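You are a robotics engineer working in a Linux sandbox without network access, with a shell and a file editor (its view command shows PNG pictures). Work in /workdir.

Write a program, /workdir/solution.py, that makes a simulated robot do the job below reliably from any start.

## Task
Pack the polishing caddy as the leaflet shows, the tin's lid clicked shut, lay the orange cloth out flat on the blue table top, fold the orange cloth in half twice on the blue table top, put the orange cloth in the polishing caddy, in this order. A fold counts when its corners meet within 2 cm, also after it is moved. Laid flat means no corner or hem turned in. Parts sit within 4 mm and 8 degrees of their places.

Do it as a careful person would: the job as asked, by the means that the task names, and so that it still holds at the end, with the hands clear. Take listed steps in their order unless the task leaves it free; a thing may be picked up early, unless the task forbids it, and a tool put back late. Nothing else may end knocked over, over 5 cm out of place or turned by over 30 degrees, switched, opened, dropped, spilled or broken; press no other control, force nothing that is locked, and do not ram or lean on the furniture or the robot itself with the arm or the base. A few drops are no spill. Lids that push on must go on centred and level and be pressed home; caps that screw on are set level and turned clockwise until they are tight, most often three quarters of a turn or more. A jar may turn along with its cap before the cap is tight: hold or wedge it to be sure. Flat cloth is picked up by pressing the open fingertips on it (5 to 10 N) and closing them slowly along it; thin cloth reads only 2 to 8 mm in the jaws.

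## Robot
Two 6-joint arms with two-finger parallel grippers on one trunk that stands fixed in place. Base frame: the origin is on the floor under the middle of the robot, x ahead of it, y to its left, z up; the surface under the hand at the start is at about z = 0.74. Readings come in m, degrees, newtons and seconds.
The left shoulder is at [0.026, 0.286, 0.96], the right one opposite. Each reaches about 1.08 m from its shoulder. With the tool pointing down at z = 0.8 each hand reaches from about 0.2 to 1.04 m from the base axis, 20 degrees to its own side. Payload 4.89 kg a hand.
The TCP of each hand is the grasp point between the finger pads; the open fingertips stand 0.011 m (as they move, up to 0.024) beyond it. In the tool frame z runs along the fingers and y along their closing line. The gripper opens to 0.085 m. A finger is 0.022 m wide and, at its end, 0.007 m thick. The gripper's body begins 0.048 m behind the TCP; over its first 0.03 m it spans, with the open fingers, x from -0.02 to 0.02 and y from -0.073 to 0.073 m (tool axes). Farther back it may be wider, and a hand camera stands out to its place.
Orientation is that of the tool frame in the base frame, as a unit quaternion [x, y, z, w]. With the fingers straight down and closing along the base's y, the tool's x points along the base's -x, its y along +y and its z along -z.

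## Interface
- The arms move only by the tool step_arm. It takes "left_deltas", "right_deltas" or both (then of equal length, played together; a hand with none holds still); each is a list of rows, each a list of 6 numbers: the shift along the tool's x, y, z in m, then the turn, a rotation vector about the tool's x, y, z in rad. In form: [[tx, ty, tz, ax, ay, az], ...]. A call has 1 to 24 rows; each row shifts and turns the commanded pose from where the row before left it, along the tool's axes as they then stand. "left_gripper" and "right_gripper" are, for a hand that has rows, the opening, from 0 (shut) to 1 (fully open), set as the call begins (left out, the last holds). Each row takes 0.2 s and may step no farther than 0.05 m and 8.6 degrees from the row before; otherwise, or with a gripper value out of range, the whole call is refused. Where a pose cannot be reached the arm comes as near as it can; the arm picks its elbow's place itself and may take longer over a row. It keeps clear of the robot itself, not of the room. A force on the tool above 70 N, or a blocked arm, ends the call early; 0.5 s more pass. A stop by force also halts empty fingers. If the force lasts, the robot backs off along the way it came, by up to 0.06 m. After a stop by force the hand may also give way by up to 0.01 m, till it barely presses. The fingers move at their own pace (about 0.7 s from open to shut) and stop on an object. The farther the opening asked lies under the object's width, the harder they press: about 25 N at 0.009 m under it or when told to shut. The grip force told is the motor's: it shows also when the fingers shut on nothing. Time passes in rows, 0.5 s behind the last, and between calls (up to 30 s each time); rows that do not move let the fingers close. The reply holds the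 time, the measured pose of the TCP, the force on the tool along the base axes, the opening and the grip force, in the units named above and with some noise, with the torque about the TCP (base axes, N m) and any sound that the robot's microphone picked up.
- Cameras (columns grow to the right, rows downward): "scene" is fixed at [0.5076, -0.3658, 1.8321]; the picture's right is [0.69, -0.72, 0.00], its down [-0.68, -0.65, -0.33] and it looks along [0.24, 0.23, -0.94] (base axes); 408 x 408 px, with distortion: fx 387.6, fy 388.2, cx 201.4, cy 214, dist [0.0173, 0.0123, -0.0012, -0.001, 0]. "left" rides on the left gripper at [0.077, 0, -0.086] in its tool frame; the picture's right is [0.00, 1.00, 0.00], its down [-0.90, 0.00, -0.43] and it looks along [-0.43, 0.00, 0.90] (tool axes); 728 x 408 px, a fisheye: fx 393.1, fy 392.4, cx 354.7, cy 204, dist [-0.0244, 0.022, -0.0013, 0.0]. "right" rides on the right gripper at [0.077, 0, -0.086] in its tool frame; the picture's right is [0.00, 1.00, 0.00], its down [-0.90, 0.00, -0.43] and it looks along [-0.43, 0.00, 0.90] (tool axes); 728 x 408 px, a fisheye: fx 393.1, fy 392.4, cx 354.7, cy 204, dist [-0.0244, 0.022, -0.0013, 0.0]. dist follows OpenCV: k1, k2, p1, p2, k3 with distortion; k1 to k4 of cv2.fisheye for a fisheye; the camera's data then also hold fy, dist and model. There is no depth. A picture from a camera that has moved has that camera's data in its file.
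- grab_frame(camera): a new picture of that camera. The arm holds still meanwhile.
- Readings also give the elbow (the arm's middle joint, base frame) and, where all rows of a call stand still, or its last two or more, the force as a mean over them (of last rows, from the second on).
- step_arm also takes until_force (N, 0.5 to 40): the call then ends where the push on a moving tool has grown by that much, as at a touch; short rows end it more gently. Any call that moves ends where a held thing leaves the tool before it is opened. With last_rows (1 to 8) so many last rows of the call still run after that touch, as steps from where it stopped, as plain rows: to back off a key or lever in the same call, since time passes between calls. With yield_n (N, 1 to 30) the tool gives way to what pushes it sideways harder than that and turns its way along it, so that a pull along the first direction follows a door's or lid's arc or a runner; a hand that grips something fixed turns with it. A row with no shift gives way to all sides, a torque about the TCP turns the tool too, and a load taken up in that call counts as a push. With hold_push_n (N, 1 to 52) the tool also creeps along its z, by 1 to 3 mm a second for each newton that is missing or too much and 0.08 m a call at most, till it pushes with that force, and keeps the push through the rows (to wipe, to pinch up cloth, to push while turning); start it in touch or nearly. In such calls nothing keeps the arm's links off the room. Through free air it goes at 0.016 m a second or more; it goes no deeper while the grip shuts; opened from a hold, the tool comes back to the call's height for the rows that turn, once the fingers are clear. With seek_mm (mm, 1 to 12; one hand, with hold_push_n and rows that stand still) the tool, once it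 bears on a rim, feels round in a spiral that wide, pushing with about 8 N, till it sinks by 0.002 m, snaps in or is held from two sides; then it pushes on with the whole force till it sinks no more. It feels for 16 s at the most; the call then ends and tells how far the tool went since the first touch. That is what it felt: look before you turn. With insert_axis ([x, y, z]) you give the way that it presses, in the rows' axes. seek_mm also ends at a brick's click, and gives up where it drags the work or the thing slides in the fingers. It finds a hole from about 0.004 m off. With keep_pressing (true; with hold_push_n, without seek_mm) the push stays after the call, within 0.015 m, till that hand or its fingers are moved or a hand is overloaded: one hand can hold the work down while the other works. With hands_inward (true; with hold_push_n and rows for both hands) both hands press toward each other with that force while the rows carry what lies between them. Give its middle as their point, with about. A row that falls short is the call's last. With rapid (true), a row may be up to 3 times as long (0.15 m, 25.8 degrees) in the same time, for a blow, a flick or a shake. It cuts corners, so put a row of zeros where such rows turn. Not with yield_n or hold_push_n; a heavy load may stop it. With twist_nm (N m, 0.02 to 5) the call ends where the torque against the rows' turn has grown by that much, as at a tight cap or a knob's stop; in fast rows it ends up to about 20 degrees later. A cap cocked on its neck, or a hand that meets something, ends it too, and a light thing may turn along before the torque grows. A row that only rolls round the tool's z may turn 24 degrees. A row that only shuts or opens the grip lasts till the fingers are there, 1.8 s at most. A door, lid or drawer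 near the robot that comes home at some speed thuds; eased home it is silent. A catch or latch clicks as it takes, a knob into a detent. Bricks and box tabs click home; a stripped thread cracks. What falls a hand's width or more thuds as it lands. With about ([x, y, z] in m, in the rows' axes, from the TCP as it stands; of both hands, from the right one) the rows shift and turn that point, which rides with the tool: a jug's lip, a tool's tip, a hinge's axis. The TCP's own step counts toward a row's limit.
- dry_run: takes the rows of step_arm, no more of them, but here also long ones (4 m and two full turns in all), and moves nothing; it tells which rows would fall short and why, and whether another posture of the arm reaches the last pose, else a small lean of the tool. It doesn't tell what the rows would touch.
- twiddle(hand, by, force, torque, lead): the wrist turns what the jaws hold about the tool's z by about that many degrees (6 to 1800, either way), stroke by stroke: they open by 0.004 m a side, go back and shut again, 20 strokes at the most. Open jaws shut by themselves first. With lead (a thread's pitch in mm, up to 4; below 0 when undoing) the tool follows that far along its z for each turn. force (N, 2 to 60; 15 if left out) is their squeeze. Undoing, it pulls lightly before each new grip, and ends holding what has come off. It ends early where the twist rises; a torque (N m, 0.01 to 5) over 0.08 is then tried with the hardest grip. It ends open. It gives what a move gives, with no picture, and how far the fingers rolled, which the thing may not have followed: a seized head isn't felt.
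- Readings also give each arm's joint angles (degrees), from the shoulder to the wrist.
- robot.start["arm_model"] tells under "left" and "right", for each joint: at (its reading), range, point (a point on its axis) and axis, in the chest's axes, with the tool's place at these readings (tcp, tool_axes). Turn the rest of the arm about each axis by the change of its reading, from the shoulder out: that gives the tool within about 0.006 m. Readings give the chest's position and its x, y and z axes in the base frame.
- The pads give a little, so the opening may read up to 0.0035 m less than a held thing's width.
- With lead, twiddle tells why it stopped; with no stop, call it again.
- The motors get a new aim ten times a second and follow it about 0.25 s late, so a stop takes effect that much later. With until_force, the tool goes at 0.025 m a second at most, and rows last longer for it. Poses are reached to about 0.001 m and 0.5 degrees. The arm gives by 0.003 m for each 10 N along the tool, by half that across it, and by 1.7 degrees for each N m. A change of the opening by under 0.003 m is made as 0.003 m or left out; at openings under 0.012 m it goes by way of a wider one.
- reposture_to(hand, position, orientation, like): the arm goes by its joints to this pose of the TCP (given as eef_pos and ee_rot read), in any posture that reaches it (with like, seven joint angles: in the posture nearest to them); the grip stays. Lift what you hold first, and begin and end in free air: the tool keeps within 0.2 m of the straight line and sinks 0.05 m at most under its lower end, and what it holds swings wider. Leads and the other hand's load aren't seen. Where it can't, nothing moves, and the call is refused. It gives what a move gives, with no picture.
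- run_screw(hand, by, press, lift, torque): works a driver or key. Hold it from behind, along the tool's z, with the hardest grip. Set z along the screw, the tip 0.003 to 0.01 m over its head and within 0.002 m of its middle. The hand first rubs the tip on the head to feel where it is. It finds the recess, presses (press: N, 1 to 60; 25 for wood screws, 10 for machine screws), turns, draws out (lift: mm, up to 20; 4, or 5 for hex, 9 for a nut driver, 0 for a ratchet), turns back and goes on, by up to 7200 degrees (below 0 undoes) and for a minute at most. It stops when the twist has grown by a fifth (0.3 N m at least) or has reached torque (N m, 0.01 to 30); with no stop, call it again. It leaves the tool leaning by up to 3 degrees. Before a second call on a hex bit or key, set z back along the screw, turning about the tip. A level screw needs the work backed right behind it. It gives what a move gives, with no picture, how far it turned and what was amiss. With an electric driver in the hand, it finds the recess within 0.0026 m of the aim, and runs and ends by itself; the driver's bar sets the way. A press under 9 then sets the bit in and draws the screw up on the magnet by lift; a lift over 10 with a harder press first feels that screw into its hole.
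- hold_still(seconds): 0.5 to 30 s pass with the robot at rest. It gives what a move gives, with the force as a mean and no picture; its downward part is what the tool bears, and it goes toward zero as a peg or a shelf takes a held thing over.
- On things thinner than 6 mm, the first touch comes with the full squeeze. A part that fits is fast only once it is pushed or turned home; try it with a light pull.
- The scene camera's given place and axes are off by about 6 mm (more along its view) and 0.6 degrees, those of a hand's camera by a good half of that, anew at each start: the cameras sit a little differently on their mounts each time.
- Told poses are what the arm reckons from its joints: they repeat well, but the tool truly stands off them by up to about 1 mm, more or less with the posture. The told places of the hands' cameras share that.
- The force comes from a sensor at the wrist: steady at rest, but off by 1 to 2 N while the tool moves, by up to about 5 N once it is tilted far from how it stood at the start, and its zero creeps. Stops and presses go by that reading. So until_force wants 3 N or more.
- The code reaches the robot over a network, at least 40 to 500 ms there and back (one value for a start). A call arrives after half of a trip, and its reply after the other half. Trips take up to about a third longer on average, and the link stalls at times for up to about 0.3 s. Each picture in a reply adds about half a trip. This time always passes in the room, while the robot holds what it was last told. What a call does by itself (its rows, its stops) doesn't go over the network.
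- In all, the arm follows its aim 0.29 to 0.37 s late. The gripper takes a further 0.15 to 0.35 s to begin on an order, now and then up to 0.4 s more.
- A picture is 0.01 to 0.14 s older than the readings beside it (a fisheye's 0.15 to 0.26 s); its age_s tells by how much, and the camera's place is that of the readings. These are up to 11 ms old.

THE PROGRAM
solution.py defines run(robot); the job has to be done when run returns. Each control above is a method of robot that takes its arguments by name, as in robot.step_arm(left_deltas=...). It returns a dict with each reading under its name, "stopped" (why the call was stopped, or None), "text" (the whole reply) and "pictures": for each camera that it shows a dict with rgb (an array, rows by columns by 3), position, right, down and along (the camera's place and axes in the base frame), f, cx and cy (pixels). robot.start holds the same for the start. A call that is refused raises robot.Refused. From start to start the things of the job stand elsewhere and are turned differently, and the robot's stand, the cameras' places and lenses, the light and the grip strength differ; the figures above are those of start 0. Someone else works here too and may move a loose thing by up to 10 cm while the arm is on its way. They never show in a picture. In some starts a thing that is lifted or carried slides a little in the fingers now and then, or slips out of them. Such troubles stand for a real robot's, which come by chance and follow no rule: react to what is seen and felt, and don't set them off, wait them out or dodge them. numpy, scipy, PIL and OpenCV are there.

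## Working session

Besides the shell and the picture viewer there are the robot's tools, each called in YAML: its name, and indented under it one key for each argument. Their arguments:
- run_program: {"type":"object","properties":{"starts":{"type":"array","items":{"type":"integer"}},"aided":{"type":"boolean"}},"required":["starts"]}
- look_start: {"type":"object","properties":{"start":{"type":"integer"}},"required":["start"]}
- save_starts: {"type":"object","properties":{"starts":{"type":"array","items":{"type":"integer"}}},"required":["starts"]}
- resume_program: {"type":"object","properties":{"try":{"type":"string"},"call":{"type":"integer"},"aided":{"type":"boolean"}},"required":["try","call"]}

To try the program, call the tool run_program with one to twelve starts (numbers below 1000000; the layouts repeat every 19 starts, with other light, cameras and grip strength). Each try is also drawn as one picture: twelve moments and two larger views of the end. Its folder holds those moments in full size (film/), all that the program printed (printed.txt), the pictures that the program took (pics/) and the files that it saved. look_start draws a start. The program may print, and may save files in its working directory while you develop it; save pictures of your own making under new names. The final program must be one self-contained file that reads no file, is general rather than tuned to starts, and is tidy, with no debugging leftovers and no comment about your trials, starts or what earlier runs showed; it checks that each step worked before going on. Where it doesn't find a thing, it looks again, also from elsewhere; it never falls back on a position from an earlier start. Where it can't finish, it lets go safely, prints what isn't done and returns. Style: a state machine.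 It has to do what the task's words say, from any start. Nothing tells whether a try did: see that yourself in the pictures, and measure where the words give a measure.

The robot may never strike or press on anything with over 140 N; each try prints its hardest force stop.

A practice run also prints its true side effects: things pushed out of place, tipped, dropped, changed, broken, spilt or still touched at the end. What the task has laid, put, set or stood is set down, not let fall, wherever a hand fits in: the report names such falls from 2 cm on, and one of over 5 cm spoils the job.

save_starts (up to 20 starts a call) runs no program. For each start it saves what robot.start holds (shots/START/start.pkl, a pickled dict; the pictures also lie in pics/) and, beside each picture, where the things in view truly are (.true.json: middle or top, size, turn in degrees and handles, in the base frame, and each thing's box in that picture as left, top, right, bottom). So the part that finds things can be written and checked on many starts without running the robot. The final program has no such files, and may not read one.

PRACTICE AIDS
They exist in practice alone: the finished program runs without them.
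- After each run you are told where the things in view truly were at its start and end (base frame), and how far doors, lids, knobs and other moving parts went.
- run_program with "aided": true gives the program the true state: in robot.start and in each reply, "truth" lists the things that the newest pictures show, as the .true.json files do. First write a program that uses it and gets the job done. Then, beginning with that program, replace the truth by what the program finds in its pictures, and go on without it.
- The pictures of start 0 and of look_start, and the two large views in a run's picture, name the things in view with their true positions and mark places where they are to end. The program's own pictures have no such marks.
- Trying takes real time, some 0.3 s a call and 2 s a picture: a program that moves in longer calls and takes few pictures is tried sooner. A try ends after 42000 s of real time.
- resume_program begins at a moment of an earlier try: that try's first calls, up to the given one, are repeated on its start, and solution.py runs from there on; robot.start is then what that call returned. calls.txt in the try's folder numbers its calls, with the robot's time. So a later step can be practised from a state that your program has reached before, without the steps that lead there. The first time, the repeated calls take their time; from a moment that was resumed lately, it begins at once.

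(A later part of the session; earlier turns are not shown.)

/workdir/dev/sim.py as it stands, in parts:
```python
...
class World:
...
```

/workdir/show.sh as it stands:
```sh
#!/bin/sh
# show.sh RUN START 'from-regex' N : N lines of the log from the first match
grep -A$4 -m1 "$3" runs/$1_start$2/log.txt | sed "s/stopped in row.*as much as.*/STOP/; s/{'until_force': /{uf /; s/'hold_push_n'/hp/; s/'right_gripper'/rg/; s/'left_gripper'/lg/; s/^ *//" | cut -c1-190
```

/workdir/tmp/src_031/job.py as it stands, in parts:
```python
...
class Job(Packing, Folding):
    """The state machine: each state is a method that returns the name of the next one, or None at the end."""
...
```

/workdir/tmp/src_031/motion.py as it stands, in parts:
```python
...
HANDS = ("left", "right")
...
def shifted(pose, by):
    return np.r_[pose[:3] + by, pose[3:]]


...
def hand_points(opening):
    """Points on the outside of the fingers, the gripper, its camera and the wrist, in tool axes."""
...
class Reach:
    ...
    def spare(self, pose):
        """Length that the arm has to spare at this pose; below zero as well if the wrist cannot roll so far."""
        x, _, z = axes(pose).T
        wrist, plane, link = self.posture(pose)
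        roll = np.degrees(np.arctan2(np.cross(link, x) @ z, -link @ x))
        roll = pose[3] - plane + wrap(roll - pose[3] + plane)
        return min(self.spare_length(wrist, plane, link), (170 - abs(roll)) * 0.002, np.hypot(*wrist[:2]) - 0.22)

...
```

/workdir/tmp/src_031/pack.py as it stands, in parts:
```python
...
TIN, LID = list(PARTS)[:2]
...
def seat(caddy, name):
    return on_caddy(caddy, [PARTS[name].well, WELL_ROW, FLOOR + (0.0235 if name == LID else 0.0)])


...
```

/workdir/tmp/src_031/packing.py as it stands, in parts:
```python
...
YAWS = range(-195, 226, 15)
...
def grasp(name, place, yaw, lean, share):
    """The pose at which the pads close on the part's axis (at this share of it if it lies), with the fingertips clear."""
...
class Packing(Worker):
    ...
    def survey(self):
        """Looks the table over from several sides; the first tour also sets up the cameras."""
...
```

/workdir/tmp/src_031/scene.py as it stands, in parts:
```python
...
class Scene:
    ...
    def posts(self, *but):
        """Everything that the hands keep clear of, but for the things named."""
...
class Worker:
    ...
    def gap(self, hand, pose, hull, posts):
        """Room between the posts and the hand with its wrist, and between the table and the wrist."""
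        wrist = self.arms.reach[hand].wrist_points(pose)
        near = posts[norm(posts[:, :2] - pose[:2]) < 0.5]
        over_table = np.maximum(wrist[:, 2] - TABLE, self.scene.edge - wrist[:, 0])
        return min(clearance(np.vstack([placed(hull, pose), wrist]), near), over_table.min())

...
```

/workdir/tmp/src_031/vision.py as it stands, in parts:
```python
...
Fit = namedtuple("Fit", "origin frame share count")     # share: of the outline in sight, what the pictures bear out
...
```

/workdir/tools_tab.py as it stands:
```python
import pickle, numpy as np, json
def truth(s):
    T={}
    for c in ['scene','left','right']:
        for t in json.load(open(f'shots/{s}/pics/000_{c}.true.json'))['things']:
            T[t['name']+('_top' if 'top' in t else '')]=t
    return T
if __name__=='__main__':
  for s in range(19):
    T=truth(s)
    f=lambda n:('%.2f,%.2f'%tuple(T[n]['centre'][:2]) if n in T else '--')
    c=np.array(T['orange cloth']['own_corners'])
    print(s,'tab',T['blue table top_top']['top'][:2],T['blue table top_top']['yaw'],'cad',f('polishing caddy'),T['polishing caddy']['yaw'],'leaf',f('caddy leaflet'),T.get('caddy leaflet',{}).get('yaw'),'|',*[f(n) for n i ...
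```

```bash
cd /workdir; python3 an6.py 032; python3 an10.py 032; ./show.sh 032 83 '.' 400 | cut -c1-220 | sed -n '60,150p'
```

```text
82 inspec/1 maxerr 5 | spread/1 maxerr 6 | f1/1 B-A -1,2 C-D 0,-8 | pull/1 errN 5,-1 1,-5 errF -2,1 1,4 over 19 | fold_a/1 [9] 0,-5 1,-9 0,-8 | swing_/1 [8] -5,1 -8,0 -7,0 seen-D -8,2 | check_/1 [10] -9,2 -9,5 -4,5
84 inspec/1 maxerr 7 | spread/1 maxerr 3 | f1/1 B-A -1,2 C-D 1,-11 | pull/1 errN 4,0 -4,3 errF -2,1 2,6 over 18 | fold_a/1 [11] -3,-8 -2,-11 0,-10 | swing_/1 [11] -9,5 -11,3 -10,1 seen-D -12,6 | check_/1 [7] -4,-4 -7,-1 -7,1
85 inspec/1 maxerr 9 | spread/1 maxerr 5 | f1/1 B-A -1,-1 C-D 1,-10 | pull/1 errN 6,-1 -1,3 errF 0,-2 4,3 over 20 | fold_a/1 [9] -1,-3 -1,-8 1,-9 | swing_/1 [9] -4,2 -7,1 -9,0 seen-D -8,3 | check_/1 [8] 0,5 -4,4 -4,7
86 inspec/1 maxerr 9 | spread/1 maxerr 4 | f1/1 B-A -2,2 C-D -1,-8 | pull/1 errN 6,-4 5,-3 errF 0,1 2,4 over 20 | fold_a/1 [8] -1,-4 -2,-7 -2,-8 | swing_/1 [6] -3,2 -6,3 -6,2 seen-D -6,6 | check_/3 [11] 2,-9 5,-8 8,-8
87 inspec/1 maxerr 9 | spread/1 maxerr 4 | f1/1 B-A 1,2 C-D 3,-8 | pull/1 errN 6,0 0,3 errF -2,0 1,2 over 20 | fold_a/1 [8] 0,-5 -2,-7 1,-8 | swing_/1 [8] -6,0 -7,2 -8,-1 seen-D -8,2 | check_/1 [11] -8,6 -7,6 -2,6
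88 inspec/1 maxerr 8 | spread/1 maxerr 6 | f1/1 B-A -1,2 C-D 1,-7 | pull/1 errN 5,-3 10,-3 errF -3,-1 2,1 over 20 | fold_a/1 [9] -6,-1 -6,-5 -1,-8 | swing_/1 [11] 0,6 -4,6 -7,1 seen-D -8,3 | check_/1 [8] 1,1 1,-2 -1,-7
89 inspec/1 maxerr 8 | spread/1 maxerr 6 | f1/1 B-A 1,-1 C-D 2,-9 | pull/1 errN 4,-1 -2,6 errF 0,2 4,3 over 20 | fold_a/1 [10] 1,1 1,-2 1,-9 | swing_/1 [11] 1,0 -2,-1 -9,-1 seen-D -8,0 | check_/1 [12] -4,-8 -5,-5 0,3
90 inspec/1 maxerr 7 | spread/1 maxerr 6 | f1/1 B-A 0,0 C-D 1,-9 | pull/1 errN 4,-1 -4,4 errF 2,4 2,6 over 21 | fold_a/1 [15] 11,1 10,-6 0,-9 | swing_/1 [14] 0,-11 -5,-9 -7,1 seen-D -6,-6 | check_/1 [20] -20,0 -20,3 -6,5
91 inspec/1 maxerr 8 | spread/1 maxerr 5 | f1/1 B-A 0,2 C-D 1,-9 | pull/1 errN -3,2 0,3 errF -3,-1 1,5 over 19 | fold_a/1 [20] -6,0 2,-1 -1,-9 | swing_/1 [15] -2,3 -1,-5 -9,0 seen-D -11,3 | check_/1 [11] 1,-10 -6,-6 4,-1
93 inspec/1 maxerr 6 | spread/1 maxerr 4 | f1/1 B-A 0,2 C-D 1,-8 | pull/1 errN -2,1 -1,5 errF 1,2 2,3 over 18 | fold_a/1 [8] -2,-3 5,-3 0,-8 | swing_/1 [8] -3,2 -3,-5 -8,1 seen-D -7,2 | check_/1 [15] 13,7 3,4 2,9
95 inspec/1 maxerr 9 | spread/1 maxerr 6 | f1/1 B-A 0,1 C-D 0,-10 | pull/1 errN 4,-2 -1,2 errF -3,-2 3,4 over 19 | fold_a/1 [9] 3,-6 2,-8 1,-9 | swing_/1 [9] -6,-1 -8,-1 -9,0 seen-D -9,0 | check_/1 [10] 0,9 3,8 4,4
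start | right: across, inset, w, Fz | left: same | near-len far-len zmax | outcome right, left (along y, shear x)
032/82 1 | R  -3.9 17.5 w5.8,2.5 F 9.6 | L  -4.7 15.8 w2.5,2.5 F10.3 | 310 308 [1 1 1 1] | [-1  2] [ 0 -8] own 0
032/84 1 | R  -1.7 16.8 w2.9,2.9 F 8.5 | L  -3.9 16.1 w3.5,2.4 F 8.4 | 311 309 [1 5 1 2] | [-1  2] [  1 -11] own 0
032/85 1 | R  -2.0 16.2 w2.7,2.7 F 8.1 | L  -3.4 17.1 w2.7,2.7 F 9.3 | 309 306 [1 1 1 3] | [-1 -1] [  1 -10] own 0
032/86 1 | R  -2.9 16.4 w2.4,2.4 F 9.7 | L  -4.0 17.8 w2.8,2.8 F11.1 | 310 311 [1 5 1 1] | [-2  2] [-1 -8] own 0
032/87 1 | R  -2.6 16.9 w2.8,2.8 F11.4 | L  -4.4 16.1 w17.1,2.5 F 8.4 | 311 310 [1 5 1 2] | [1 2] [ 3 -8] own 0
032/88 1 | R  -3.3 15.1 w4.4,2.4 F11.0 | L  -6.2 18.7 w2.7,2.4 F 7.6 | 310 306 [1 5 1 2] | [-1  2] [ 1 -7] own 0
032/89 1 | R  -1.6 17.0 w2.5,2.5 F 8.4 | L  -3.5 16.3 w3.9,2.8 F11.2 | 308 309 [1 5 1 2] | [ 1 -1] [ 2 -9] own 0
032/90 1 | R  -3.5 17.6 w2.8,2.8 F 9.4 | L  -6.1 18.2 w3.6,2.8 F10.4 | 309 306 [1 4 1 2] | [0 0] [ 1 -9] own 0
032/91 1 | R  -3.3 16.5 w2.9,2.9 F 8.4 | L  -5.4 16.7 w2.5,2.5 F 7.7 | 311 306 [1 5 1 2] | [0 2] [ 1 -9] own 0
032/93 1 | R  -0.6 16.6 w4.8,2.4 F11.0 | L  -1.5 17.2 w4.1,2.4 F 9.4 | 310 305 [1 5 1 3] | [0 2] [ 1 -8] own 0
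032/95 1 | R  -2.5 14.5 w3.9,2.4 F 9.6 | L  -2.8 17.1 w3.6,2.4 F 9.3 | 312 308 [1 1 1 3] | [0 1] [  0 -10] own 0
#43 t77.4 let_go 3 {} r [0.7098, -0.3476, 0.8416] F[0.0, -1.7, 2.1] w0.0665
caddy [0.8176, -0.2722, 93.1075] err [1.6, -0.2] 0.1075
wax tin [0.716, -0.348, 0.761] tilt 0 err [0.3, 0.8, -0.1] off seat [1.7, -0.6, 0.0]
-> check_seat cpu 1.8
== check_seat wax tin call 43
#45 pic p13_check_seat_r
. update_caddy True [0.8174, -0.272, 93.1704]
. update_part wax tin True [0.7168, -0.3469, 0.744] 1.0 0.89 True
caddy [0.8174, -0.272, 93.1704] err [1.4, 0.0] 0.1704
wax tin [0.716, -0.348, 0.761] tilt 0 err [0.8, 1.1, -0.0] off seat [1.7, -0.6, 0.0]
-> fetch cpu 0.1
== fetch  call 45
#46 t81.0 hop 2 {} r [0.7096, -0.3476, 0.93] F[0.2, -1.5, 2.2] w0.0665
#47 t83.2 hop 6 {rg: 1.0} r [0.4998, -0.45, 1.0004] F[0.0, 0.2, -0.2] w0.0851
#48 t87.3 hop 15 {lg: 0.96} l [1.0019, 0.194, 0.9283] F[0.0, -1.5, 0.1] w0.0825
#49 t88.9 hop 3 {} l [1.0136, 0.1921, 0.8738] F[-0.6, -1.4, 0.0] w0.0825
#51 pic p14_fetch_l
. update_part wax tin lid True [1.0174, 0.1911, 0.74] 1.0 0.99 False
#52 t93.1 fetch 6 {} l [1.0137, 0.1922, 0.781] F[-0.5, -1.2, 0.1] w0.0825
#53 t94.8 fetch 1 {uf 6} l [1.0134, 0.1924, 0.7633] F[-0.5, -1.0, -0.1] w0.0825
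#54 t96.8 fetch 1 {lg: 0.52} l [1.0134, 0.1917, 0.7646] F[-1.0, -2.3, 2.8] w0.0445
#56 pic p15_fetch_l
!! TROUBLE Trouble('the wax tin lid is not in the hand')
caddy [0.8174, -0.272, 93.1704] err [1.4, 0.0] 0.1704
wax tin lid [1.075, 0.131, 0.746] tilt 0 err [-57.6, 60.1, 0.5] off seat 
plan 4.7778 left [1.0123, 0.1906, 0.7646, 0.0, 20.0, 0.0] [0.5952, -0.27, 0.7646, 0.0, 20.0, 0.0] set_down
== recover  call 56
#58 t102.0 let_everything_go 1 {lg: 0.82} l [1.0129, 0.1926, 0.7635] F[0.0, -1.3, 0.6] w0.0695
#59 t103.2 let_everything_go 1 {rg: 1.0} r [0.4998, -0.45, 1.0] F[-0.3, 0.0, 0.4] w0.0851
#60 t105.6 let_everything_go 7 {} l [1.0138, 0.1926, 0.9286] F[-0.4, -1.4, 0.2] w0.0695
#61 t106.8 let_everything_go 1 {} r [0.4998, -0.4499, 1.0] F[-0.4, 0.1, 0.1] w0.0851
caddy [0.8174, -0.272, 93.1704] err [1.4, 0.0] 0.1704
wax tin lid [1.075, 0.131, 0.746] tilt 0 err [-57.6, 60.1, 0.5] off seat 
seen [[638, -169], [902, 69], [888, 174], [588, 131]] area 0.0618 edge 0.5102 shape None
err [[1.7, 2.5], [7.7, -3.0], [-2.8, -1.0], [1.2, -1.5]]
CLOTH own [[587, 132, 741], [636, -172, 747], [706, 122, 742], [891, 175, 741]] open 0.64 top 0.763 gap 430
-> survey cpu 0.0
== survey  call 61
#62 t110.1 hop 11 {lg: 1.0, rg: 1.0} l [0.5409, 0.2995, 1.0194] F[-0.2, -0.5, 0.4] w0.0851 r [0.5395, -0.3203, 1.02] F[0.2, -0.4, 0.0] w0.0851
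#64 pic p16_survey_l
#66 pic p17_survey_r
#67 t116.9 hop 10 {lg: 1.0, rg: 1.0} l [0.622, 0.2303, 1.0398] F[-0.3, -1.2, 0.2] w0.0851 r [0.6197, -0.3905, 1.0396] F[-0.1, -0.4, 0.5] w0.0851
#69 pic p18_survey_l
#71 pic p19_survey_r
#72 t123.7 hop 10 {lg: 1.0, rg: 1.0} l [0.7214, 0.3005, 1.0687] F[-0.4, -0.2, -0.1] w0.0851 r [0.7197, -0.3204, 1.0697] F[-0.2, -0.3, 0.1] w0.0851
#74 pic p20_survey_l
#76 pic p21_survey_r
#77 t130.6 hop 10 {lg: 1.0, rg: 1.0} l [0.6208, 0.3697, 1.039] F[0.3, -1.0, 0.2] w0.0851 r [0.6197, -0.2499, 1.0396] F[0.3, -0.1, 0.3] w0.0851
#79 pic p22_survey_l
#81 pic p23_survey_r
#82 t137.3 hop 10 {lg: 1.0, rg: 1.0} l [0.5412, 0.2998, 0.9295] F[-0.1, -0.6, 0.5] w0.0851 r [0.5395, -0.3203, 0.9302] F[0.0, -0.2, 0.2] w0.0851
#84 pic p24_survey_l
#86 pic p25_survey_r
. update_caddy True [0.8168, -0.2724, 93.1348]
. update_part wax tin lid True [1.0762, 0.1306, 0.74] 1.0 0.98 False
. update_part polish bottle True [0.655, 0.2258, 0.74] 1.0 0.95 False
. update_part tire shine bottle True [0.5803, 0.2711, 0.74] 1.0 0.9 False
. update_part glass cleaner bottle True [0.826, 0.3415, 0.74] 1.0 0.97 False
caddy [0.8168, -0.2724, 93.1348] err [0.8, -0.4] 0.1348
wax tin [0.716, -0.348, 0.761] tilt 0 err [-0.7, -0.1, 0.0] off seat 
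wax tin lid [1.075, 0.131, 0.746] tilt 0 err [1.2, -0.4, 0.5] off seat 
polish bottle [0.654, 0.226, 0.788] tilt 0 err [1.0, -0.2, 0.0] off seat 
tire shine bottle [0.58, 0.271, 0.783] tilt 0 err [0.3, 0.1, 0.0] off seat 
glass cleaner bottle [0.826, 0.342, 0.778] tilt 0 err [0.0, -0.5, 0.0] off seat 
plan 4.7778 left [1.0123, 0.1906, 0.7646, 0.0, 20.0, 0.0] [0.5952, -0.27, 0.7646, 0.0, 20.0, 0.0] set_down
seen [[639, -169], [903, 71], [882, 176], [588, 131]] area 0.0617 edge 0.5102 shape None
err [[3.2, 2.5], [9.2, -1.5], [-8.8, 0.5], [1.2, -1.5]]
CLOTH own [[587, 132, 741], [636, -172, 747], [706, 122, 742], [891, 175, 741]] open 0.64 top 0.763 gap 430
-> fetch cpu 1.9
== fetch  call 86
!! TROUBLE Trouble('no way to take the wax tin lid')
caddy [0.8168, -0.2724, 93.1348] err [0.8, -0.4] 0.1348
wax tin lid [1.075, 0.131, 0.746] tilt 0 err [1.2, -0.4, 0.5] off seat 
plan 4.7778 left [1.0123, 0.1906, 0.7646, 0.0, 20.0, 0.0] [0.5952, -0.27, 0.7646, 0.0, 20.0, 0.0] set_down
== recover  call 86
#88 t145.5 let_everything_go 1 {lg: 1.0} l [0.5413, 0.3, 0.9297] F[-0.3, -0.5, 0.7] w0.0851
#89 t146.7 let_everything_go 1 {rg: 1.0} r [0.5393, -0.32, 0.9302] F[-0.2, -0.4, 0.2] w0.0851
#90 t147.9 let_everything_go 1 {} l [0.5413, 0.3, 0.9297] F[-0.2, -0.7, 0.9] w0.0851
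#91 t149.1 let_everything_go 1 {} r [0.5393, -0.32, 0.9302] F[-0.1, -0.3, 0.3] w0.0851
caddy [0.8168, -0.2724, 93.1348] err [0.8, -0.4] 0.1348
wax tin lid [1.075, 0.131, 0.746] tilt 0 err [1.2, -0.4, 0.5] off seat 
seen [[639, -169], [903, 71], [882, 176], [588, 131]] area 0.0617 edge 0.5102 shape None
err [[3.2, 2.5], [9.2, -1.5], [-8.8, 0.5], [1.2, -1.5]]
CLOTH own [[587, 132, 741], [636, -172, 747], [706, 122, 742], [891, 175, 741]] open 0.64 top 0.763 gap 430
-> survey cpu 0.0
== survey  call 91
#92 t151.0 hop 4 {lg: 1.0, rg: 1.0} l [0.4812, 0.1798, 1.0203] F[-0.1, -0.3, 0.0] w0.0851 r [0.4794, -0.4401, 1.0198] F[0.7, -0.1, 0.7] w0.0851
#94 pic p26_survey_l
#96 pic p27_survey_r
#97 t157.9 hop 10 {lg: 1.0, rg: 1.0} l [0.5614, 0.1103, 1.0389] F[0.0, -0.7, -0.4] w0.0851 r [0.5602, -0.5097, 1.0395] F[-0.6, 0.2, 0.3] w0.0851
#99 pic p28_survey_l
```

```bash
cd /workdir; awk '/== fold_again/,0' runs/032_start90/log.txt | cut -c1-260 | head -120
```

```text
== fold_again  call 221
   . margin 0.0414
#222 t396.5 hop 23 {'right_gripper': 0.78, 'left_gripper': 0.78} l [0.4391, 0.3049, 0.9291] F[-1.1, -0.7, -0.3] w0.0664 r [0.4406, 0.1023, 0.9306] F[-0.5, -2.6, 0.2] w0.0661
  c own [[440, 125, 729], [438, 124, 733], [751, 121, 746], [750, 130, 744]] open 0.51 top 0.756 gap 313
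#223 t399.0 hop 8 {} l [0.4395, 0.305, 0.7532] F[-1.6, -0.1, 0.3] w0.0664 r [0.4405, 0.1021, 0.7551] F[-0.2, -2.1, 1.0] w0.0661
  c own [[440, 125, 729], [438, 124, 733], [751, 121, 746], [750, 130, 744]] open 0.51 top 0.756 gap 313
#224 t400.9 clamp_overhang 4 {} l [0.444, 0.2598, 0.7541] F[-1.5, 0.1, -0.3] w0.0664 r [0.4448, 0.1464, 0.755] F[-0.1, -2.7, 0.3] w0.0661
  c own [[440, 129, 729], [438, 126, 733], [751, 121, 746], [750, 130, 744]] open 0.51 top 0.756 gap 313
#225 t402.6 clamp_overhang 4 {} l [0.4436, 0.2598, 0.784] F[-1.4, -0.6, -0.6] w0.0664 r [0.4455, 0.1466, 0.7859] F[-0.1, -2.3, -0.1] w0.0661
  c own [[440, 130, 760], [439, 129, 764], [751, 121, 746], [750, 130, 744]] open 0.51 top 0.764 gap 312
#226 t404.4 clamp_overhang 1 {'right_gripper': 0.49, 'left_gripper': 0.49} l [0.4431, 0.2706, 0.7771] F[-1.5, -1.2, 0.0] w0.0423 r [0.4438, 0.1358, 0.7792] F[0.1, -1.9, 0.5] w0.042
  c own [[438, 142, 758], [438, 137, 767], [751, 121, 746], [750, 130, 744]] open 0.5 top 0.767 gap 314
#227 t406.1 clamp_overhang 1 {'right_gripper': 0.31, 'left_gripper': 0.31} l [0.4423, 0.2763, 0.7714] F[-1.3, -0.5, 0.3] w0.0263 r [0.4434, 0.1302, 0.7736] F[0.1, -1.9, 0.4] w0.026
  c own [[438, 141, 758], [439, 137, 768], [751, 121, 746], [750, 130, 744]] open 0.5 top 0.768 gap 313
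#228 t407.9 clamp_overhang 1 {'right_gripper': 0.15, 'left_gripper': 0.15} l [0.4421, 0.2806, 0.7662] F[-1.2, -0.9, 0.3] w0.0132 r [0.443, 0.1258, 0.7684] F[-0.5, -2.2, 1.0] w0.0132
  c own [[438, 141, 758], [439, 136, 768], [751, 121, 746], [750, 130, 744]] open 0.5 top 0.768 gap 313
#229 t409.6 clamp_overhang 1 {'right_gripper': 0.0, 'left_gripper': 0.0} l [0.4414, 0.2837, 0.7621] F[-1.0, -0.6, 0.3] w0.002 r [0.4431, 0.1223, 0.7646] F[-0.7, -1.9, 0.8] w0.0025
  c own [[438, 136, 755], [438, 129, 761], [751, 121, 746], [750, 130, 744]] open 0.51 top 0.761 gap 313
#230 t411.0 clamp_overhang 2 {} l [0.4414, 0.2837, 0.7621] F[-1.6, -0.6, 0.2] w0.002 r [0.4431, 0.1223, 0.7647] F[-0.7, -1.8, 0.9] w0.0025
  c own [[438, 136, 755], [438, 129, 761], [751, 121, 746], [750, 130, 744]] open 0.51 top 0.761 gap 313
#231 t416.7 fold_again 24 {} l [0.7664, 0.2856, 0.7703] F[-3.5, -8.6, -0.7] w0.002 r [0.7505, 0.1186, 0.7707] F[-0.1, 6.0, 0.9] w0.0025
  c own [[757, 131, 761], [753, 124, 766], [752, 118, 744], [752, 127, 742]] open 0.26 top 0.769 gap 24
#232 t418.6 unclamp 2 {'left_gripper': 0.21, 'right_gripper': 0.21} l [0.7658, 0.2838, 0.7769] F[-1.6, -0.1, -0.6] w0.0179 r [0.7499, 0.1211, 0.7765] F[-0.9, -1.7, 0.6] w0.0185
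  c own [[762, 131, 760], [758, 126, 763], [752, 118, 743], [752, 126, 741]] open 0.26 top 0.769 gap 23
#233 t420.3 fold_again 4 {} l [0.7695, 0.3253, 0.7771] F[-1.6, -0.6, -0.2] w0.0179 r [0.7544, 0.0795, 0.7768] F[-0.3, -1.9, 0.6] w0.0185
  c own [[763, 128, 745], [762, 121, 744], [752, 118, 743], [752, 127, 741]] open 0.27 top 0.77 gap 15
#234 t421.6 fold_again 2 {} l [0.7696, 0.3254, 0.8665] F[-2.2, -0.2, -0.8] w0.0179 r [0.7544, 0.0796, 0.8664] F[0.1, -2.0, 0.1] w0.0185
  c own [[763, 128, 745], [762, 121, 744], [752, 118, 743], [752, 127, 741]] open 0.27 top 0.77 gap 15
#235 t422.9 hop 2 {} r [0.7548, 0.0795, 0.9289] F[-0.5, -2.0, -0.2] w0.0185
  c own [[763, 128, 745], [762, 121, 744], [752, 118, 743], [752, 127, 741]] open 0.27 top 0.77 gap 15
#236 t426.4 hop 13 {'right_gripper': 1.0} r [0.5003, -0.4509, 1.0001] F[-0.5, 0.1, 0.2] w0.0851
  c own [[763, 128, 745], [762, 121, 744], [752, 118, 743], [752, 127, 741]] open 0.27 top 0.77 gap 15
#237 t427.8 hop 2 {} l [0.7694, 0.3254, 0.93] F[-1.7, -0.1, -0.7] w0.0179
  c own [[763, 128, 745], [762, 121, 744], [752, 118, 743], [752, 127, 741]] open 0.27 top 0.77 gap 15
#238 t431.3 hop 13 {'left_gripper': 1.0} l [0.6809, 0.1671, 0.9942] F[-0.9, -0.4, -0.3] w0.0848
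  c own [[763, 128, 745], [762, 121, 744], [752, 118, 743], [752, 127, 741]] open 0.27 top 0.77 gap 15
#240 pic p41_fold_again_l
   caddy [0.6351, -0.5211, -16.7968] err [0.1, 0.9] 0.2032
   seen [[759, 122], [774, 280], [627, 301], [608, 133]] area 0.0261 edge 0.4601 shape 2
   err [[-2.7, 1.3], [-0.7, 2.8], [-3.7, 13.8], [-4.2, 4.8]]
   CLOTH own [[763, 128, 745], [762, 121, 744], [752, 118, 743], [752, 127, 741]] open 0.27 top 0.77 gap 15
   -> swing_packet cpu 0.3
== swing_packet  call 240
#241 t435.2 hop 7 {'left_gripper': 0.0} l [0.728, 0.1631, 0.9308] F[-1.1, -0.1, 0.1] w0.0
  c own [[763, 128, 745], [762, 121, 744], [752, 118, 743], [752, 127, 741]] open 0.27 top 0.77 gap 15
#242 t437.3 hop 6 {} l [0.7286, 0.1631, 0.7949] F[0.0, -0.4, 0.5] w0.0
  c own [[763, 128, 745], [762, 121, 744], [752, 118, 743], [752, 127, 741]] open 0.27 top 0.77 gap 15
#243 t438.4 slide 1 {} l [0.7288, 0.1629, 0.7823] F[-0.3, 0.0, 0.5] w0.0
  c own [[763, 128, 745], [762, 121, 744], [752, 118, 743], [752, 127, 741]] open 0.27 top 0.77 gap 15
#245 t441.6 slide 5 {'until_force': 3} l [0.729, 0.163, 0.7681] F[-0.6, -0.3, 1.9] w0.0 stopped in row 5 (left hand): the force on the tool changed by as much as was asked; the commanded pose now lies on the row's line, as far along as the tool got
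  c own [[763, 128, 746], [762, 121, 745], [752, 118, 743], [752, 127, 741]] open 0.27 top 0.77 gap 15
#246 t443.0 slide 2 {'hold_push_n': 4.4} l [0.729, 0.163, 0.7677] F[-1.0, -0.1, 3.9] w0.0
  c own [[763, 128, 746], [762, 121, 745], [752, 118, 743], [752, 127, 741]] open 0.27 top 0.77 gap 15
#247 t447.7 slide 19 {'hold_push_n': 4.4} l [0.4704, 0.1909, 0.7676] F[1.1, -1.1, 4.6] w0.0
  c own [[431, 162, 743], [425, 164, 741], [422, 174, 739], [431, 173, 738]] open 0.26 top 0.769 gap 15
#248 t449.2 slide 3 {} l [0.469, 0.1915, 0.8254] F[-0.3, -0.4, -0.8] w0.0
  c own [[432, 162, 735], [427, 164, 732], [424, 174, 731], [432, 173, 732]] open 0.26 top 0.769 gap 14
#249 t450.7 hop 3 {} l [0.4692, 0.1918, 0.9292] F[-0.5, 0.3, -0.5] w0.0
  c own [[432, 162, 735], [427, 164, 732], [425, 174, 730], [432, 173, 732]] open 0.26 top 0.769 gap 14
#250 t453.2 hop 8 {'left_gripper': 1.0} l [0.48, 0.2212, 0.9932] F[-0.5, -0.1, -0.5] w0.0851
  c own [[432, 162, 735], [427, 164, 732], [425, 174, 730], [432, 173, 732]] open 0.26 top 0.769 gap 14
#252 pic p42_swing_packet_l
   caddy [0.6351, -0.5211, -16.7968] err [0.1, 0.9] 0.2032
   seen [[578, 127], [621, 274], [456, 316], [426, 167]] area 0.0263 edge 0.4601 shape 2
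   err [[1.9, -1.1], [13.4, 4.9], [3.4, 4.9], [-0.6, 3.4]]
   CLOTH own [[432, 162, 735], [427, 164, 732], [425, 174, 730], [432, 173, 732]] open 0.26 top 0.769 gap 14
   -> take_packet cpu 0.2
== take_packet  call 252
   . margin 0.0104
   . plan_lay -90 -91.4678 55 40
   . margin 0.0368
#253 t457.3 hop 8 {'left_gripper': 1.0} l [0.4197, 0.5805, 0.9985] F[-0.1, -1.0, -0.5] w0.0851
  c own [[432, 162, 735], [427, 164, 732], [425, 174, 730], [432, 173, 732]] open 0.26 top 0.769 gap 14
#254 t460.9 hop 13 {'right_gripper': 0.8} r [0.4408, 0.1416, 0.9306] F[-0.2, -3.0, -0.2] w0.0683
  c own [[432, 162, 735], [427, 164, 732], [425, 174, 730], [432, 173, 732]] open 0.26 top 0.769 gap 14
#255 t463.4 hop 8 {} r [0.4399, 0.1417, 0.7528] F[-0.2, -2.5, 0.5] w0.0683
  c own [[432, 162, 735], [427, 164, 732], [425, 174, 730], [432, 173, 732]] open 0.26 top 0.769 gap 14
#256 t465.3 clamp_overhang 5 {} r [0.4461, 0.1945, 0.7522] F[-0.7, -2.6, 0.3] w0.0683
  c own [[431, 163, 737], [427, 166, 732], [424, 174, 732], [432, 173, 733]] open 0.26 top 0.769 gap 13
#257 t467.0 clamp_overhang 4 {} r [0.4462, 0.1943, 0.7839] F[-0.4, -2.1, -0.3] w0.0683
  c own [[435, 169, 774], [430, 171, 773], [427, 179, 766], [434, 178, 763]] open 0.26 top 0.774 gap 15
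#258 t468.7 clamp_overhang 1 {'right_gripper': 0.49} r [0.4447, 0.1823, 0.7764] F[-0.6, -2.1, 0.7] w0.0423
  c own [[435, 170, 774], [430, 172, 773], [426, 181, 765], [434, 180, 761]] open 0.26 top 0.774 gap 16
#259 t470.5 clamp_overhang 1 {'right_gripper': 0.31} r [0.4443, 0.1763, 0.7706] F[-0.4, -2.3, 0.5] w0.0263
  c own [[435, 171, 774], [430, 172, 773], [427, 181, 765], [434, 180, 761]] open 0.26 top 0.774 gap 15
#260 t472.2 clamp_overhang 1 {'right_gripper': 0.15} r [0.4433, 0.1724, 0.7655] F[-0.5, -1.8, 0.5] w0.0132
  c own [[435, 171, 773], [429, 172, 772], [426, 181, 765], [434, 180, 761]] open 0.26 top 0.773 gap 15
#261 t474.0 clamp_overhang 1 {'right_gripper': 0.0} r [0.4432, 0.1692, 0.7615] F[-1.1, -1.5, 0.9] w0.0048
  c own [[433, 165, 767], [428, 167, 764], [425, 176, 757], [433, 176, 755]] open 0.26 top 0.769 gap 16
#262 t475.3 clamp_overhang 2 {} r [0.4432, 0.1693, 0.7615] F[-0.9, -1.6, 1.3] w0.0048
  c own [[433, 165, 767], [428, 167, 765], [425, 176, 757], [433, 176, 755]] open 0.26 top 0.769 gap 16
#263 t478.1 take_packet 9 {} r [0.5687, 0.2383, 1.0187] F[-1.1, -2.2, 0.4] w0.0048
  c own [[561, 235, 1026], [555, 237, 1026], [550, 245, 1018], [557, 245, 1014]] open 0.13 top 1.026 gap 16
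   caddy [0.6351, -0.5211, -16.7968] err [0.1, 0.9] 0.2032
   seen [[578, 127], [621, 274], [456, 316], [426, 167]] area 0.0263 edge 0.4601 shape 2
   err [[30.9, -42.1], [-11.6, -4.1], [-63.6, 31.9], [-120.6, -1.6]]
   CLOTH own [[561, 235, 1026], [555, 237, 1026], [550, 245, 1018], [557, 245, 1014]] open 0.13 top 1.026 gap 16
   -> carry_packet cpu 0.2
== carry_packet  call 263
   . margin 0.0104
   . plan_lay -90 -91.4678 55 40
#264 t484.0 carry_packet 24 {} r [0.6849, -0.6568, 1.0821] F[-0.5, -0.9, -0.4] w0.0048
#265 t489.2 hop 17 {'left_gripper': 1.0} l [0.637, -0.1629, 1.0593] F[-1.7, -0.2, -0.5] w0.0851
#267 pic p43_carry_packet_l
   . update_caddy True [0.6346, -0.5211, -16.4761]
#268 t495.3 hop 17 {'left_gripper': 1.0} l [0.4206, 0.581, 0.9994] F[0.0, -0.5, -0.7] w0.0851
   caddy [0.6346, -0.5211, -16.4761] err [-0.4, 0.9] 0.5239
   seen [[578, 127], [621, 274], [456, 316], [426, 167]] area 0.0263 edge 0.4601 shape 2
   err [[-159.1, 738.9], [-115.6, 885.9], [-164.6, 952.9], [-194.6, 804.4]]
   CLOTH own [[682, -650, 1089], [684, -644, 1088], [692, -639, 1081], [692, -644, 1077]] open 0.13 top 1.089 gap 16
   -> lay_packet cpu 0.3
== lay_packet  call 268
   . margin 0.0104
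   . plan_lay -90 -91.1472 55 40
#269 t496.6 lay_packet 2 {} r [0.6888, -0.686, 0.9911] F[0.3, -0.5, -0.7] w0.0048
  c own [[686, -679, 998], [687, -673, 998], [695, -669, 990], [696, -673, 986]] open 0.13 top 0.998 gap 16
#271 t502.9 lay_packet 21 {} r [0.5799, -0.4787, 0.78] F[0.2, -0.8, 0.4] w0.0048
  c own [[578, -471, 786], [579, -465, 784], [586, -462, 775], [586, -467, 772]] open 0.24 top 0.787 gap 16
#272 t504.2 unclamp 2 {'right_gripper': 0.26} r [0.588, -0.48, 0.7871] F[-0.7, -0.5, -0.3] w0.0221
  c own [[583, -470, 796], [586, -467, 795], [595, -464, 784], [594, -470, 778]] open 0.25 top 0.796 gap 21
```

```bash
cd /workdir; cat dev/sim.py; cat tmp/e3.py; ls runs/032_start83 | head -30
```

```text
"""Kinematic world with perception stubbed by the truth: catches Python errors and planning dead ends."""
import sys,pickle,os,time; sys.path.insert(0,'/workdir'); os.chdir('/workdir')
from tools_tab import truth
for _f in 'motion pack vision finders scene packing folding job'.split(): exec(compile(open(f'/workdir/src/{_f}.py').read(),f'/workdir/src/{_f}.py','exec'))
class World:
    class Refused(Exception): pass
    def __init__(s,n):
        s.n=n; os.chdir('/workdir'); s.start=pickle.load(open(f'shots/{n}/start.pkl','rb')); T=s.T=truth(n); os.chdir('/workdir/tmp')
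        s.st=dict(s.start); s.t=0; s.held={}; s.reach={h:Reach(s.start,h) for h in HANDS}; s.yaw={h:0 for h in HANDS}; s.least=(1,); s.pics=0
        s.parts={k:Fit(np.array(T[k]['centre'])-Z*PARTS[k].height/2,np.eye(3),1,99) for k in PARTS}
        for k,p in s.parts.items(): p.origin[2]=TABLE
        K=T['polishing caddy']; s.caddy=np.array([*K['centre'][:2],K['yaw']]); s.edge=T['blue table top_top']['top'][0]-0.4
        s.cloth=np.array(T['orange cloth']['corners']); s.cloth[:,2]=TABLE+0.003
    def pose(s,h):
        p=pose_of(s.st[h+'_eef_pos'],Rotation.from_quat(s.st[h+'_ee_rot']).as_matrix(),s.yaw[h]); s.yaw[h]=p[3]; return p
    def step_arm(s,**k):
        s.st=dict(s.st); n=0; s.st['stopped']=None; s.st['text']=''
        import json; json.dumps(k)
        for h in HANDS:
            if h+'_deltas' not in k: continue
            p=np.array(s.st[h+'_eef_pos']); Q=Rotation.from_quat(s.st[h+'_ee_rot']); rows=k[h+'_deltas']; n=len(rows); assert 1<=n<=24
            if h+'_gripper' in k:
                w=k[h+'_gripper']*FULL
                if h in s.held and w>PARTS[s.held[h][0]].width: 
                    name=s.held.pop(h)[0]
                if h not in s.held:
                    for name,f in s.parts.items():
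                        if name==s.job.name and s.state=='fetch' and norm(f.origin-p)<0.07 and w<PARTS[name].width<s.st[h+'_width']: s.held[h]=(name,Q.inv().apply(f.origin-p),Q.as_matrix().T@f.frame)
                s.st[h+'_width']=PARTS[s.held[h][0]].width if h in s.held else max(w,0.004*(s.state in('spread','fold_once','fold_again','take_packet')))
            for r in rows:
                assert norm(np.array(r[:3]))<=0.05 and np.degrees(norm(np.array(r[3:])))<=8.6,r
                p=p+Q.apply(r[:3]); Q=Q*Rotation.from_rotvec(r[3:]); s.st[h+'_eef_pos']=p; s.st[h+'_ee_rot']=Q.as_quat()
                s.least=min(s.least,(round(s.reach[h].spare(s.pose(h)),3),s.state,h))
                if h in s.held:
                    name,o,f=s.held[h]; foot=p+Q.apply(o); floor=seat(s.caddy,name)[2] if norm(flat(foot-seat(s.caddy,name)))<0.003 else TABLE
                    if 'until_force' in k and foot[2]<floor: p[2]+=floor-foot[2]; foot[2]=floor; s.st['stopped']='force'
                    s.parts[name]=Fit(foot,Q.as_matrix()@f,1,99)
                    if s.st['stopped']: break
        if k.get('hold_push_n',0)>40: s.st['text']='heard: snap'
        s.t+=n*0.2+0.8; s.st['clock']=round(s.t,1)
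        return s.st
    def grab_frame(s,camera): s.pics+=1; s.t+=0.5; return {'pictures':s.start['pictures'],'text':'','stopped':None}
    def hold_still(s,seconds): s.t+=0.8; s.st=dict(s.st,text='',stopped=None); return s.st
calibrate=lambda v:np.zeros(6)
balance=lambda v:np.ones(3)
fit_seat=lambda v,c,name:W.parts[name]._replace(share=float(norm(W.parts[name].origin-seat(c,name))<0.004))
def fit_held(view,name,pose,grip,loose): return W.parts[name]
find_edge=lambda v:W.edge
LEAF=pickle.load(open('/workdir/tmp/leaflets.pkl','rb'))
def find_leaflet(v,e):
    if W.n%19 in LEAF: return LEAF[W.n%19][-1]
    L=W.T.get('caddy leaflet')
    return np.vstack([as_posts(outline(rectangle(-.21,.21,-d,d,z),0.03)@turn(L['yaw']).T+flat(L['centre']),0.01) for d,z in((.09,.80),(.06,.89),(.03,1.0))]) if L else np.zeros((0,4))
fit_caddy=find_caddy=lambda *a:Fit(at(W.caddy,TABLE),turn(W.caddy[2]),1,99)
refit=find_part=lambda v,name,*a:W.parts[name]
fit=lambda v,p,o,f,*a:Fit(o,f,1,99)
def find_cloth(v,m,*a):
    z=TABLE+0.003; h=CLOTH/2; box=lambda c,a,b,w=0:rectangle(-a,a,-b,b,0)@turn(w).T+at(c,z); st=W.state; J=W.job
    if st=='spread': W.cloth=box(m,h,h)
    if st in('fold_once','pull_strip'): W.cloth=box(m,h,h/2)
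    if st=='fold_again': W.cloth=box(m,h/2,h/2)
    if st=='swing_packet': W.cloth=box(m,h/2,h/2,-150+135)
    if st=='check_all': W.cloth=box(on_caddy(W.caddy,[0,TRAY,0]),h/2,h/2,W.caddy[2])
    return Cloth(W.cloth,W.cloth,cv2.contourArea(W.cloth[:,:2].astype(np.float32)),True)
_m=Job.margin
def margin(J,*a):
    r=_m(J,*a); W.trace.append('%.0f'%(r*1000)) if W.state=='lay_packet' else 0; return r
Job.margin=margin
def play(n,setup=None):
    global W
    W=World(n); J=W.job=Job(W); state='survey'; W.trace=[]
    if setup: setup(W)
    for _ in range(60):
        W.state=state; t=time.process_time(); nxt=getattr(J,state)(); dt=time.process_time()-t
        W.trace.append(state[:6]+(J.plan.hand[0].upper()+'%d'%lean_of(J.plan.pick) if state=='fetch' and nxt!='inspect_cloth' else '')+('(%.1fs)'%dt if dt>1 else '')+('[%d,%d,%d]'%(J.clamp.roll,J.angle,J.plan_lay([J.clamp])[3]) if state=='lay_packet' else '')); state=nxt
        if state is None: break
    print(n,'edge %.2f'%W.edge,'t',round(W.t),'pics',W.pics,W.least,J.undone(),' '.join(t for t in W.trace if not t.startswith(('check_','insert','press','survey')) or '(' in t))
if __name__=='__main__':
    for n in map(int,sys.argv[1:]):
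        try: play(n)
        except Exception:
            import traceback; print(n,W.trace,traceback.format_exc()[-700:])
exec(open('/workdir/tmp/e1.py').read().split("for n in range(19)")[0])
for n in range(19):
    W=World(n); out=[end_phase(n,np.zeros(3),dy,hd) for dy,hd in ((0.0,28),(0.03,30))]
    for k in range(4):
        while 1:
            sh=toward(rng.uniform(0,360))*rng.uniform(.05,.1); c=World(n).caddy+sh; L=LEAF.get(n,[np.zeros((0,4))])[-1]
            P=outline(on_caddy(c,rectangle(-.11,.11,-.14,.14,.76)))
            if clearance(P,L)>.01 and P[:,0].min()>W.edge+.01 and P[:,1].min()>W.T['blue table top_top']['top'][1]-.68: break
        out.append(end_phase(n,sh,rng.uniform(0,.03),rng.uniform(27,31)))
    print(n,' | '.join(out))
calls.txt
film
film.png
log.txt
p00_survey_l.pkl
p00_survey_l.png
p01_survey_r.pkl
p01_survey_r.png
p02_survey_l.pkl
p02_survey_l.png
p03_survey_r.pkl
p03_survey_r.png
p04_survey_l.pkl
p04_survey_l.png
p05_survey_r.pkl
p05_survey_r.png
p06_survey_l.pkl
p06_survey_l.png
p07_survey_r.pkl
p07_survey_r.png
p08_survey_l.pkl
p08_survey_l.png
p09_survey_r.pkl
p09_survey_r.png
p100_survey_l.pkl
p100_survey_l.png
p101_survey_r.pkl
p101_survey_r.png
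p102_survey_l.pkl
p102_survey_l.png
```

```bash
cd /workdir; cat > tmp/e5.py <<'E'
exec(open('/workdir/dev/sim.py').read().split("if __name__")[0])
W=World(7); J=W.job=Job(W); W.state='survey'; J.survey()
print(np.round(J.scene.leaflet,2)[::6])
J.name=LID; J.scene.packed=[TIN]; J.scene.parts[TIN]=Fit(seat(J.scene.caddy,TIN),np.eye(3),0,0)
place=J.scene.parts[LID]=Fit(np.array([1.0762,0.1306,0.74]),np.eye(3),1,99)
J.opening=0.082
for h in HANDS:
  for lean in (20,30,35,40,45,-30,-40):
    best=[]
    for yaw in YAWS:
        p=grasp(LID,place,yaw,lean,0); r=J.arms.reach[h]
        best.append((round(r.spare(p),3),round(r.spare(shifted(p,Z*.11)),3),round(J.gap(h,p,hand_points(0.082),J.scene.posts(LID)),3),yaw))
    print(h,lean,sorted(best)[-3:])
E
python3 tmp/e5.py
```

```text
[[ 1.01 -0.42  0.01  0.8 ]
 [ 1.17 -0.43  0.01  0.8 ]
 [ 1.21 -0.32  0.01  0.8 ]
 [ 1.22 -0.16  0.01  0.8 ]
 [ 1.23 -0.02  0.01  0.8 ]
 [ 1.07 -0.    0.01  0.8 ]
 [ 1.03 -0.11  0.01  0.8 ]
 [ 1.02 -0.28  0.01  0.8 ]
 [ 1.04 -0.42  0.01  0.89]
 [ 1.17 -0.43  0.01  0.89]
 [ 1.18 -0.27  0.01  0.89]
 [ 1.19 -0.1   0.01  0.89]
 [ 1.15 -0.01  0.01  0.89]
 [ 1.07 -0.06  0.01  0.89]
 [ 1.05 -0.23  0.01  0.89]
 [ 1.04 -0.4   0.01  0.89]
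 [ 1.14 -0.43  0.01  1.  ]
 [ 1.15 -0.26  0.01  1.  ]
 [ 1.16 -0.1   0.01  1.  ]
 [ 1.12 -0.01  0.01  1.  ]
 [ 1.09 -0.12  0.01  1.  ]
 [ 1.08 -0.29  0.01  1.  ]]
left 20 [(np.float64(-0.052), np.float64(-0.059), np.float64(0.053), 0), (np.float64(-0.051), np.float64(-0.058), np.float64(0.063), -30), (np.float64(-0.049), np.float64(-0.055), np.float64(0.058), -15)]
left 30 [(np.float64(-0.021), np.float64(-0.024), np.float64(0.053), 0), (np.float64(-0.018), np.float64(-0.021), np.float64(0.053), -30), (np.float64(-0.016), np.float64(-0.018), np.float64(0.057), -15)]
left 35 [(np.float64(-0.009), np.float64(-0.009), np.float64(0.04), 0), (np.float64(-0.005), np.float64(-0.006), np.float64(0.038), -30), (np.float64(-0.002), np.float64(-0.002), np.float64(0.04), -15)]
left 40 [(np.float64(0.002), np.float64(0.004), np.float64(0.02), 0), (np.float64(0.006), np.float64(0.008), np.float64(0.024), -30), (np.float64(0.009), np.float64(0.011), np.float64(0.02), -15)]
left 45 [(np.float64(0.009), np.float64(0.015), np.float64(0.018), 0), (np.float64(0.015), np.float64(0.02), np.float64(0.01), -30), (np.float64(0.017), np.float64(0.023), np.float64(0.0), -15)]
left -30 [(np.float64(-0.021), np.float64(-0.024), np.float64(0.053), -180), (np.float64(-0.018), np.float64(-0.021), np.float64(0.053), 150), (np.float64(-0.016), np.float64(-0.018), np.float64(0.058), 165)]
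left -40 [(np.float64(-0.006), np.float64(-0.006), np.float64(0.031), 135), (np.float64(-0.004), np.float64(-0.004), np.float64(0.02), -180), (np.float64(0.006), np.float64(0.008), np.float64(0.024), 150)]
right 20 [(np.float64(-0.151), np.float64(-0.158), np.float64(0.037), 45), (np.float64(-0.151), np.float64(-0.157), np.float64(0.044), 15), (np.float64(-0.148), np.float64(-0.154), np.float64(0.041), 30)]
right 30 [(np.float64(-0.119), np.float64(-0.122), np.float64(0.036), 45), (np.float64(-0.119), np.float64(-0.122), np.float64(0.04), 15), (np.float64(-0.115), np.float64(-0.118), np.float64(0.035), 30)]
right 35 [(np.float64(-0.106), np.float64(-0.107), np.float64(0.03), 45), (np.float64(-0.106), np.float64(-0.107), np.float64(0.039), 15), (np.float64(-0.102), np.float64(-0.102), np.float64(0.033), 30)]
right 40 [(np.float64(-0.096), np.float64(-0.094), np.float64(0.034), 15), (np.float64(-0.095), np.float64(-0.093), np.float64(0.027), 45), (np.float64(-0.091), np.float64(-0.088), np.float64(0.029), 30)]
right 45 [(np.float64(-0.088), np.float64(-0.083), np.float64(0.032), 15), (np.float64(-0.087), np.float64(-0.082), np.float64(0.024), 45), (np.float64(-0.082), np.float64(-0.077), np.float64(0.026), 30)]
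right -30 [(np.float64(-0.119), np.float64(-0.122), np.float64(0.04), 195), (np.float64(-0.115), np.float64(-0.118), np.float64(0.035), -150), (np.float64(-0.115), np.float64(-0.118), np.float64(0.035), 210)]
right -40 [(np.float64(-0.095), np.float64(-0.093), np.float64(0.027), 225), (np.float64(-0.091), np.float64(-0.088), np.float64(0.029), -150), (np.float64(-0.091), np.float64(-0.088), np.float64(0.029), 210)]
```

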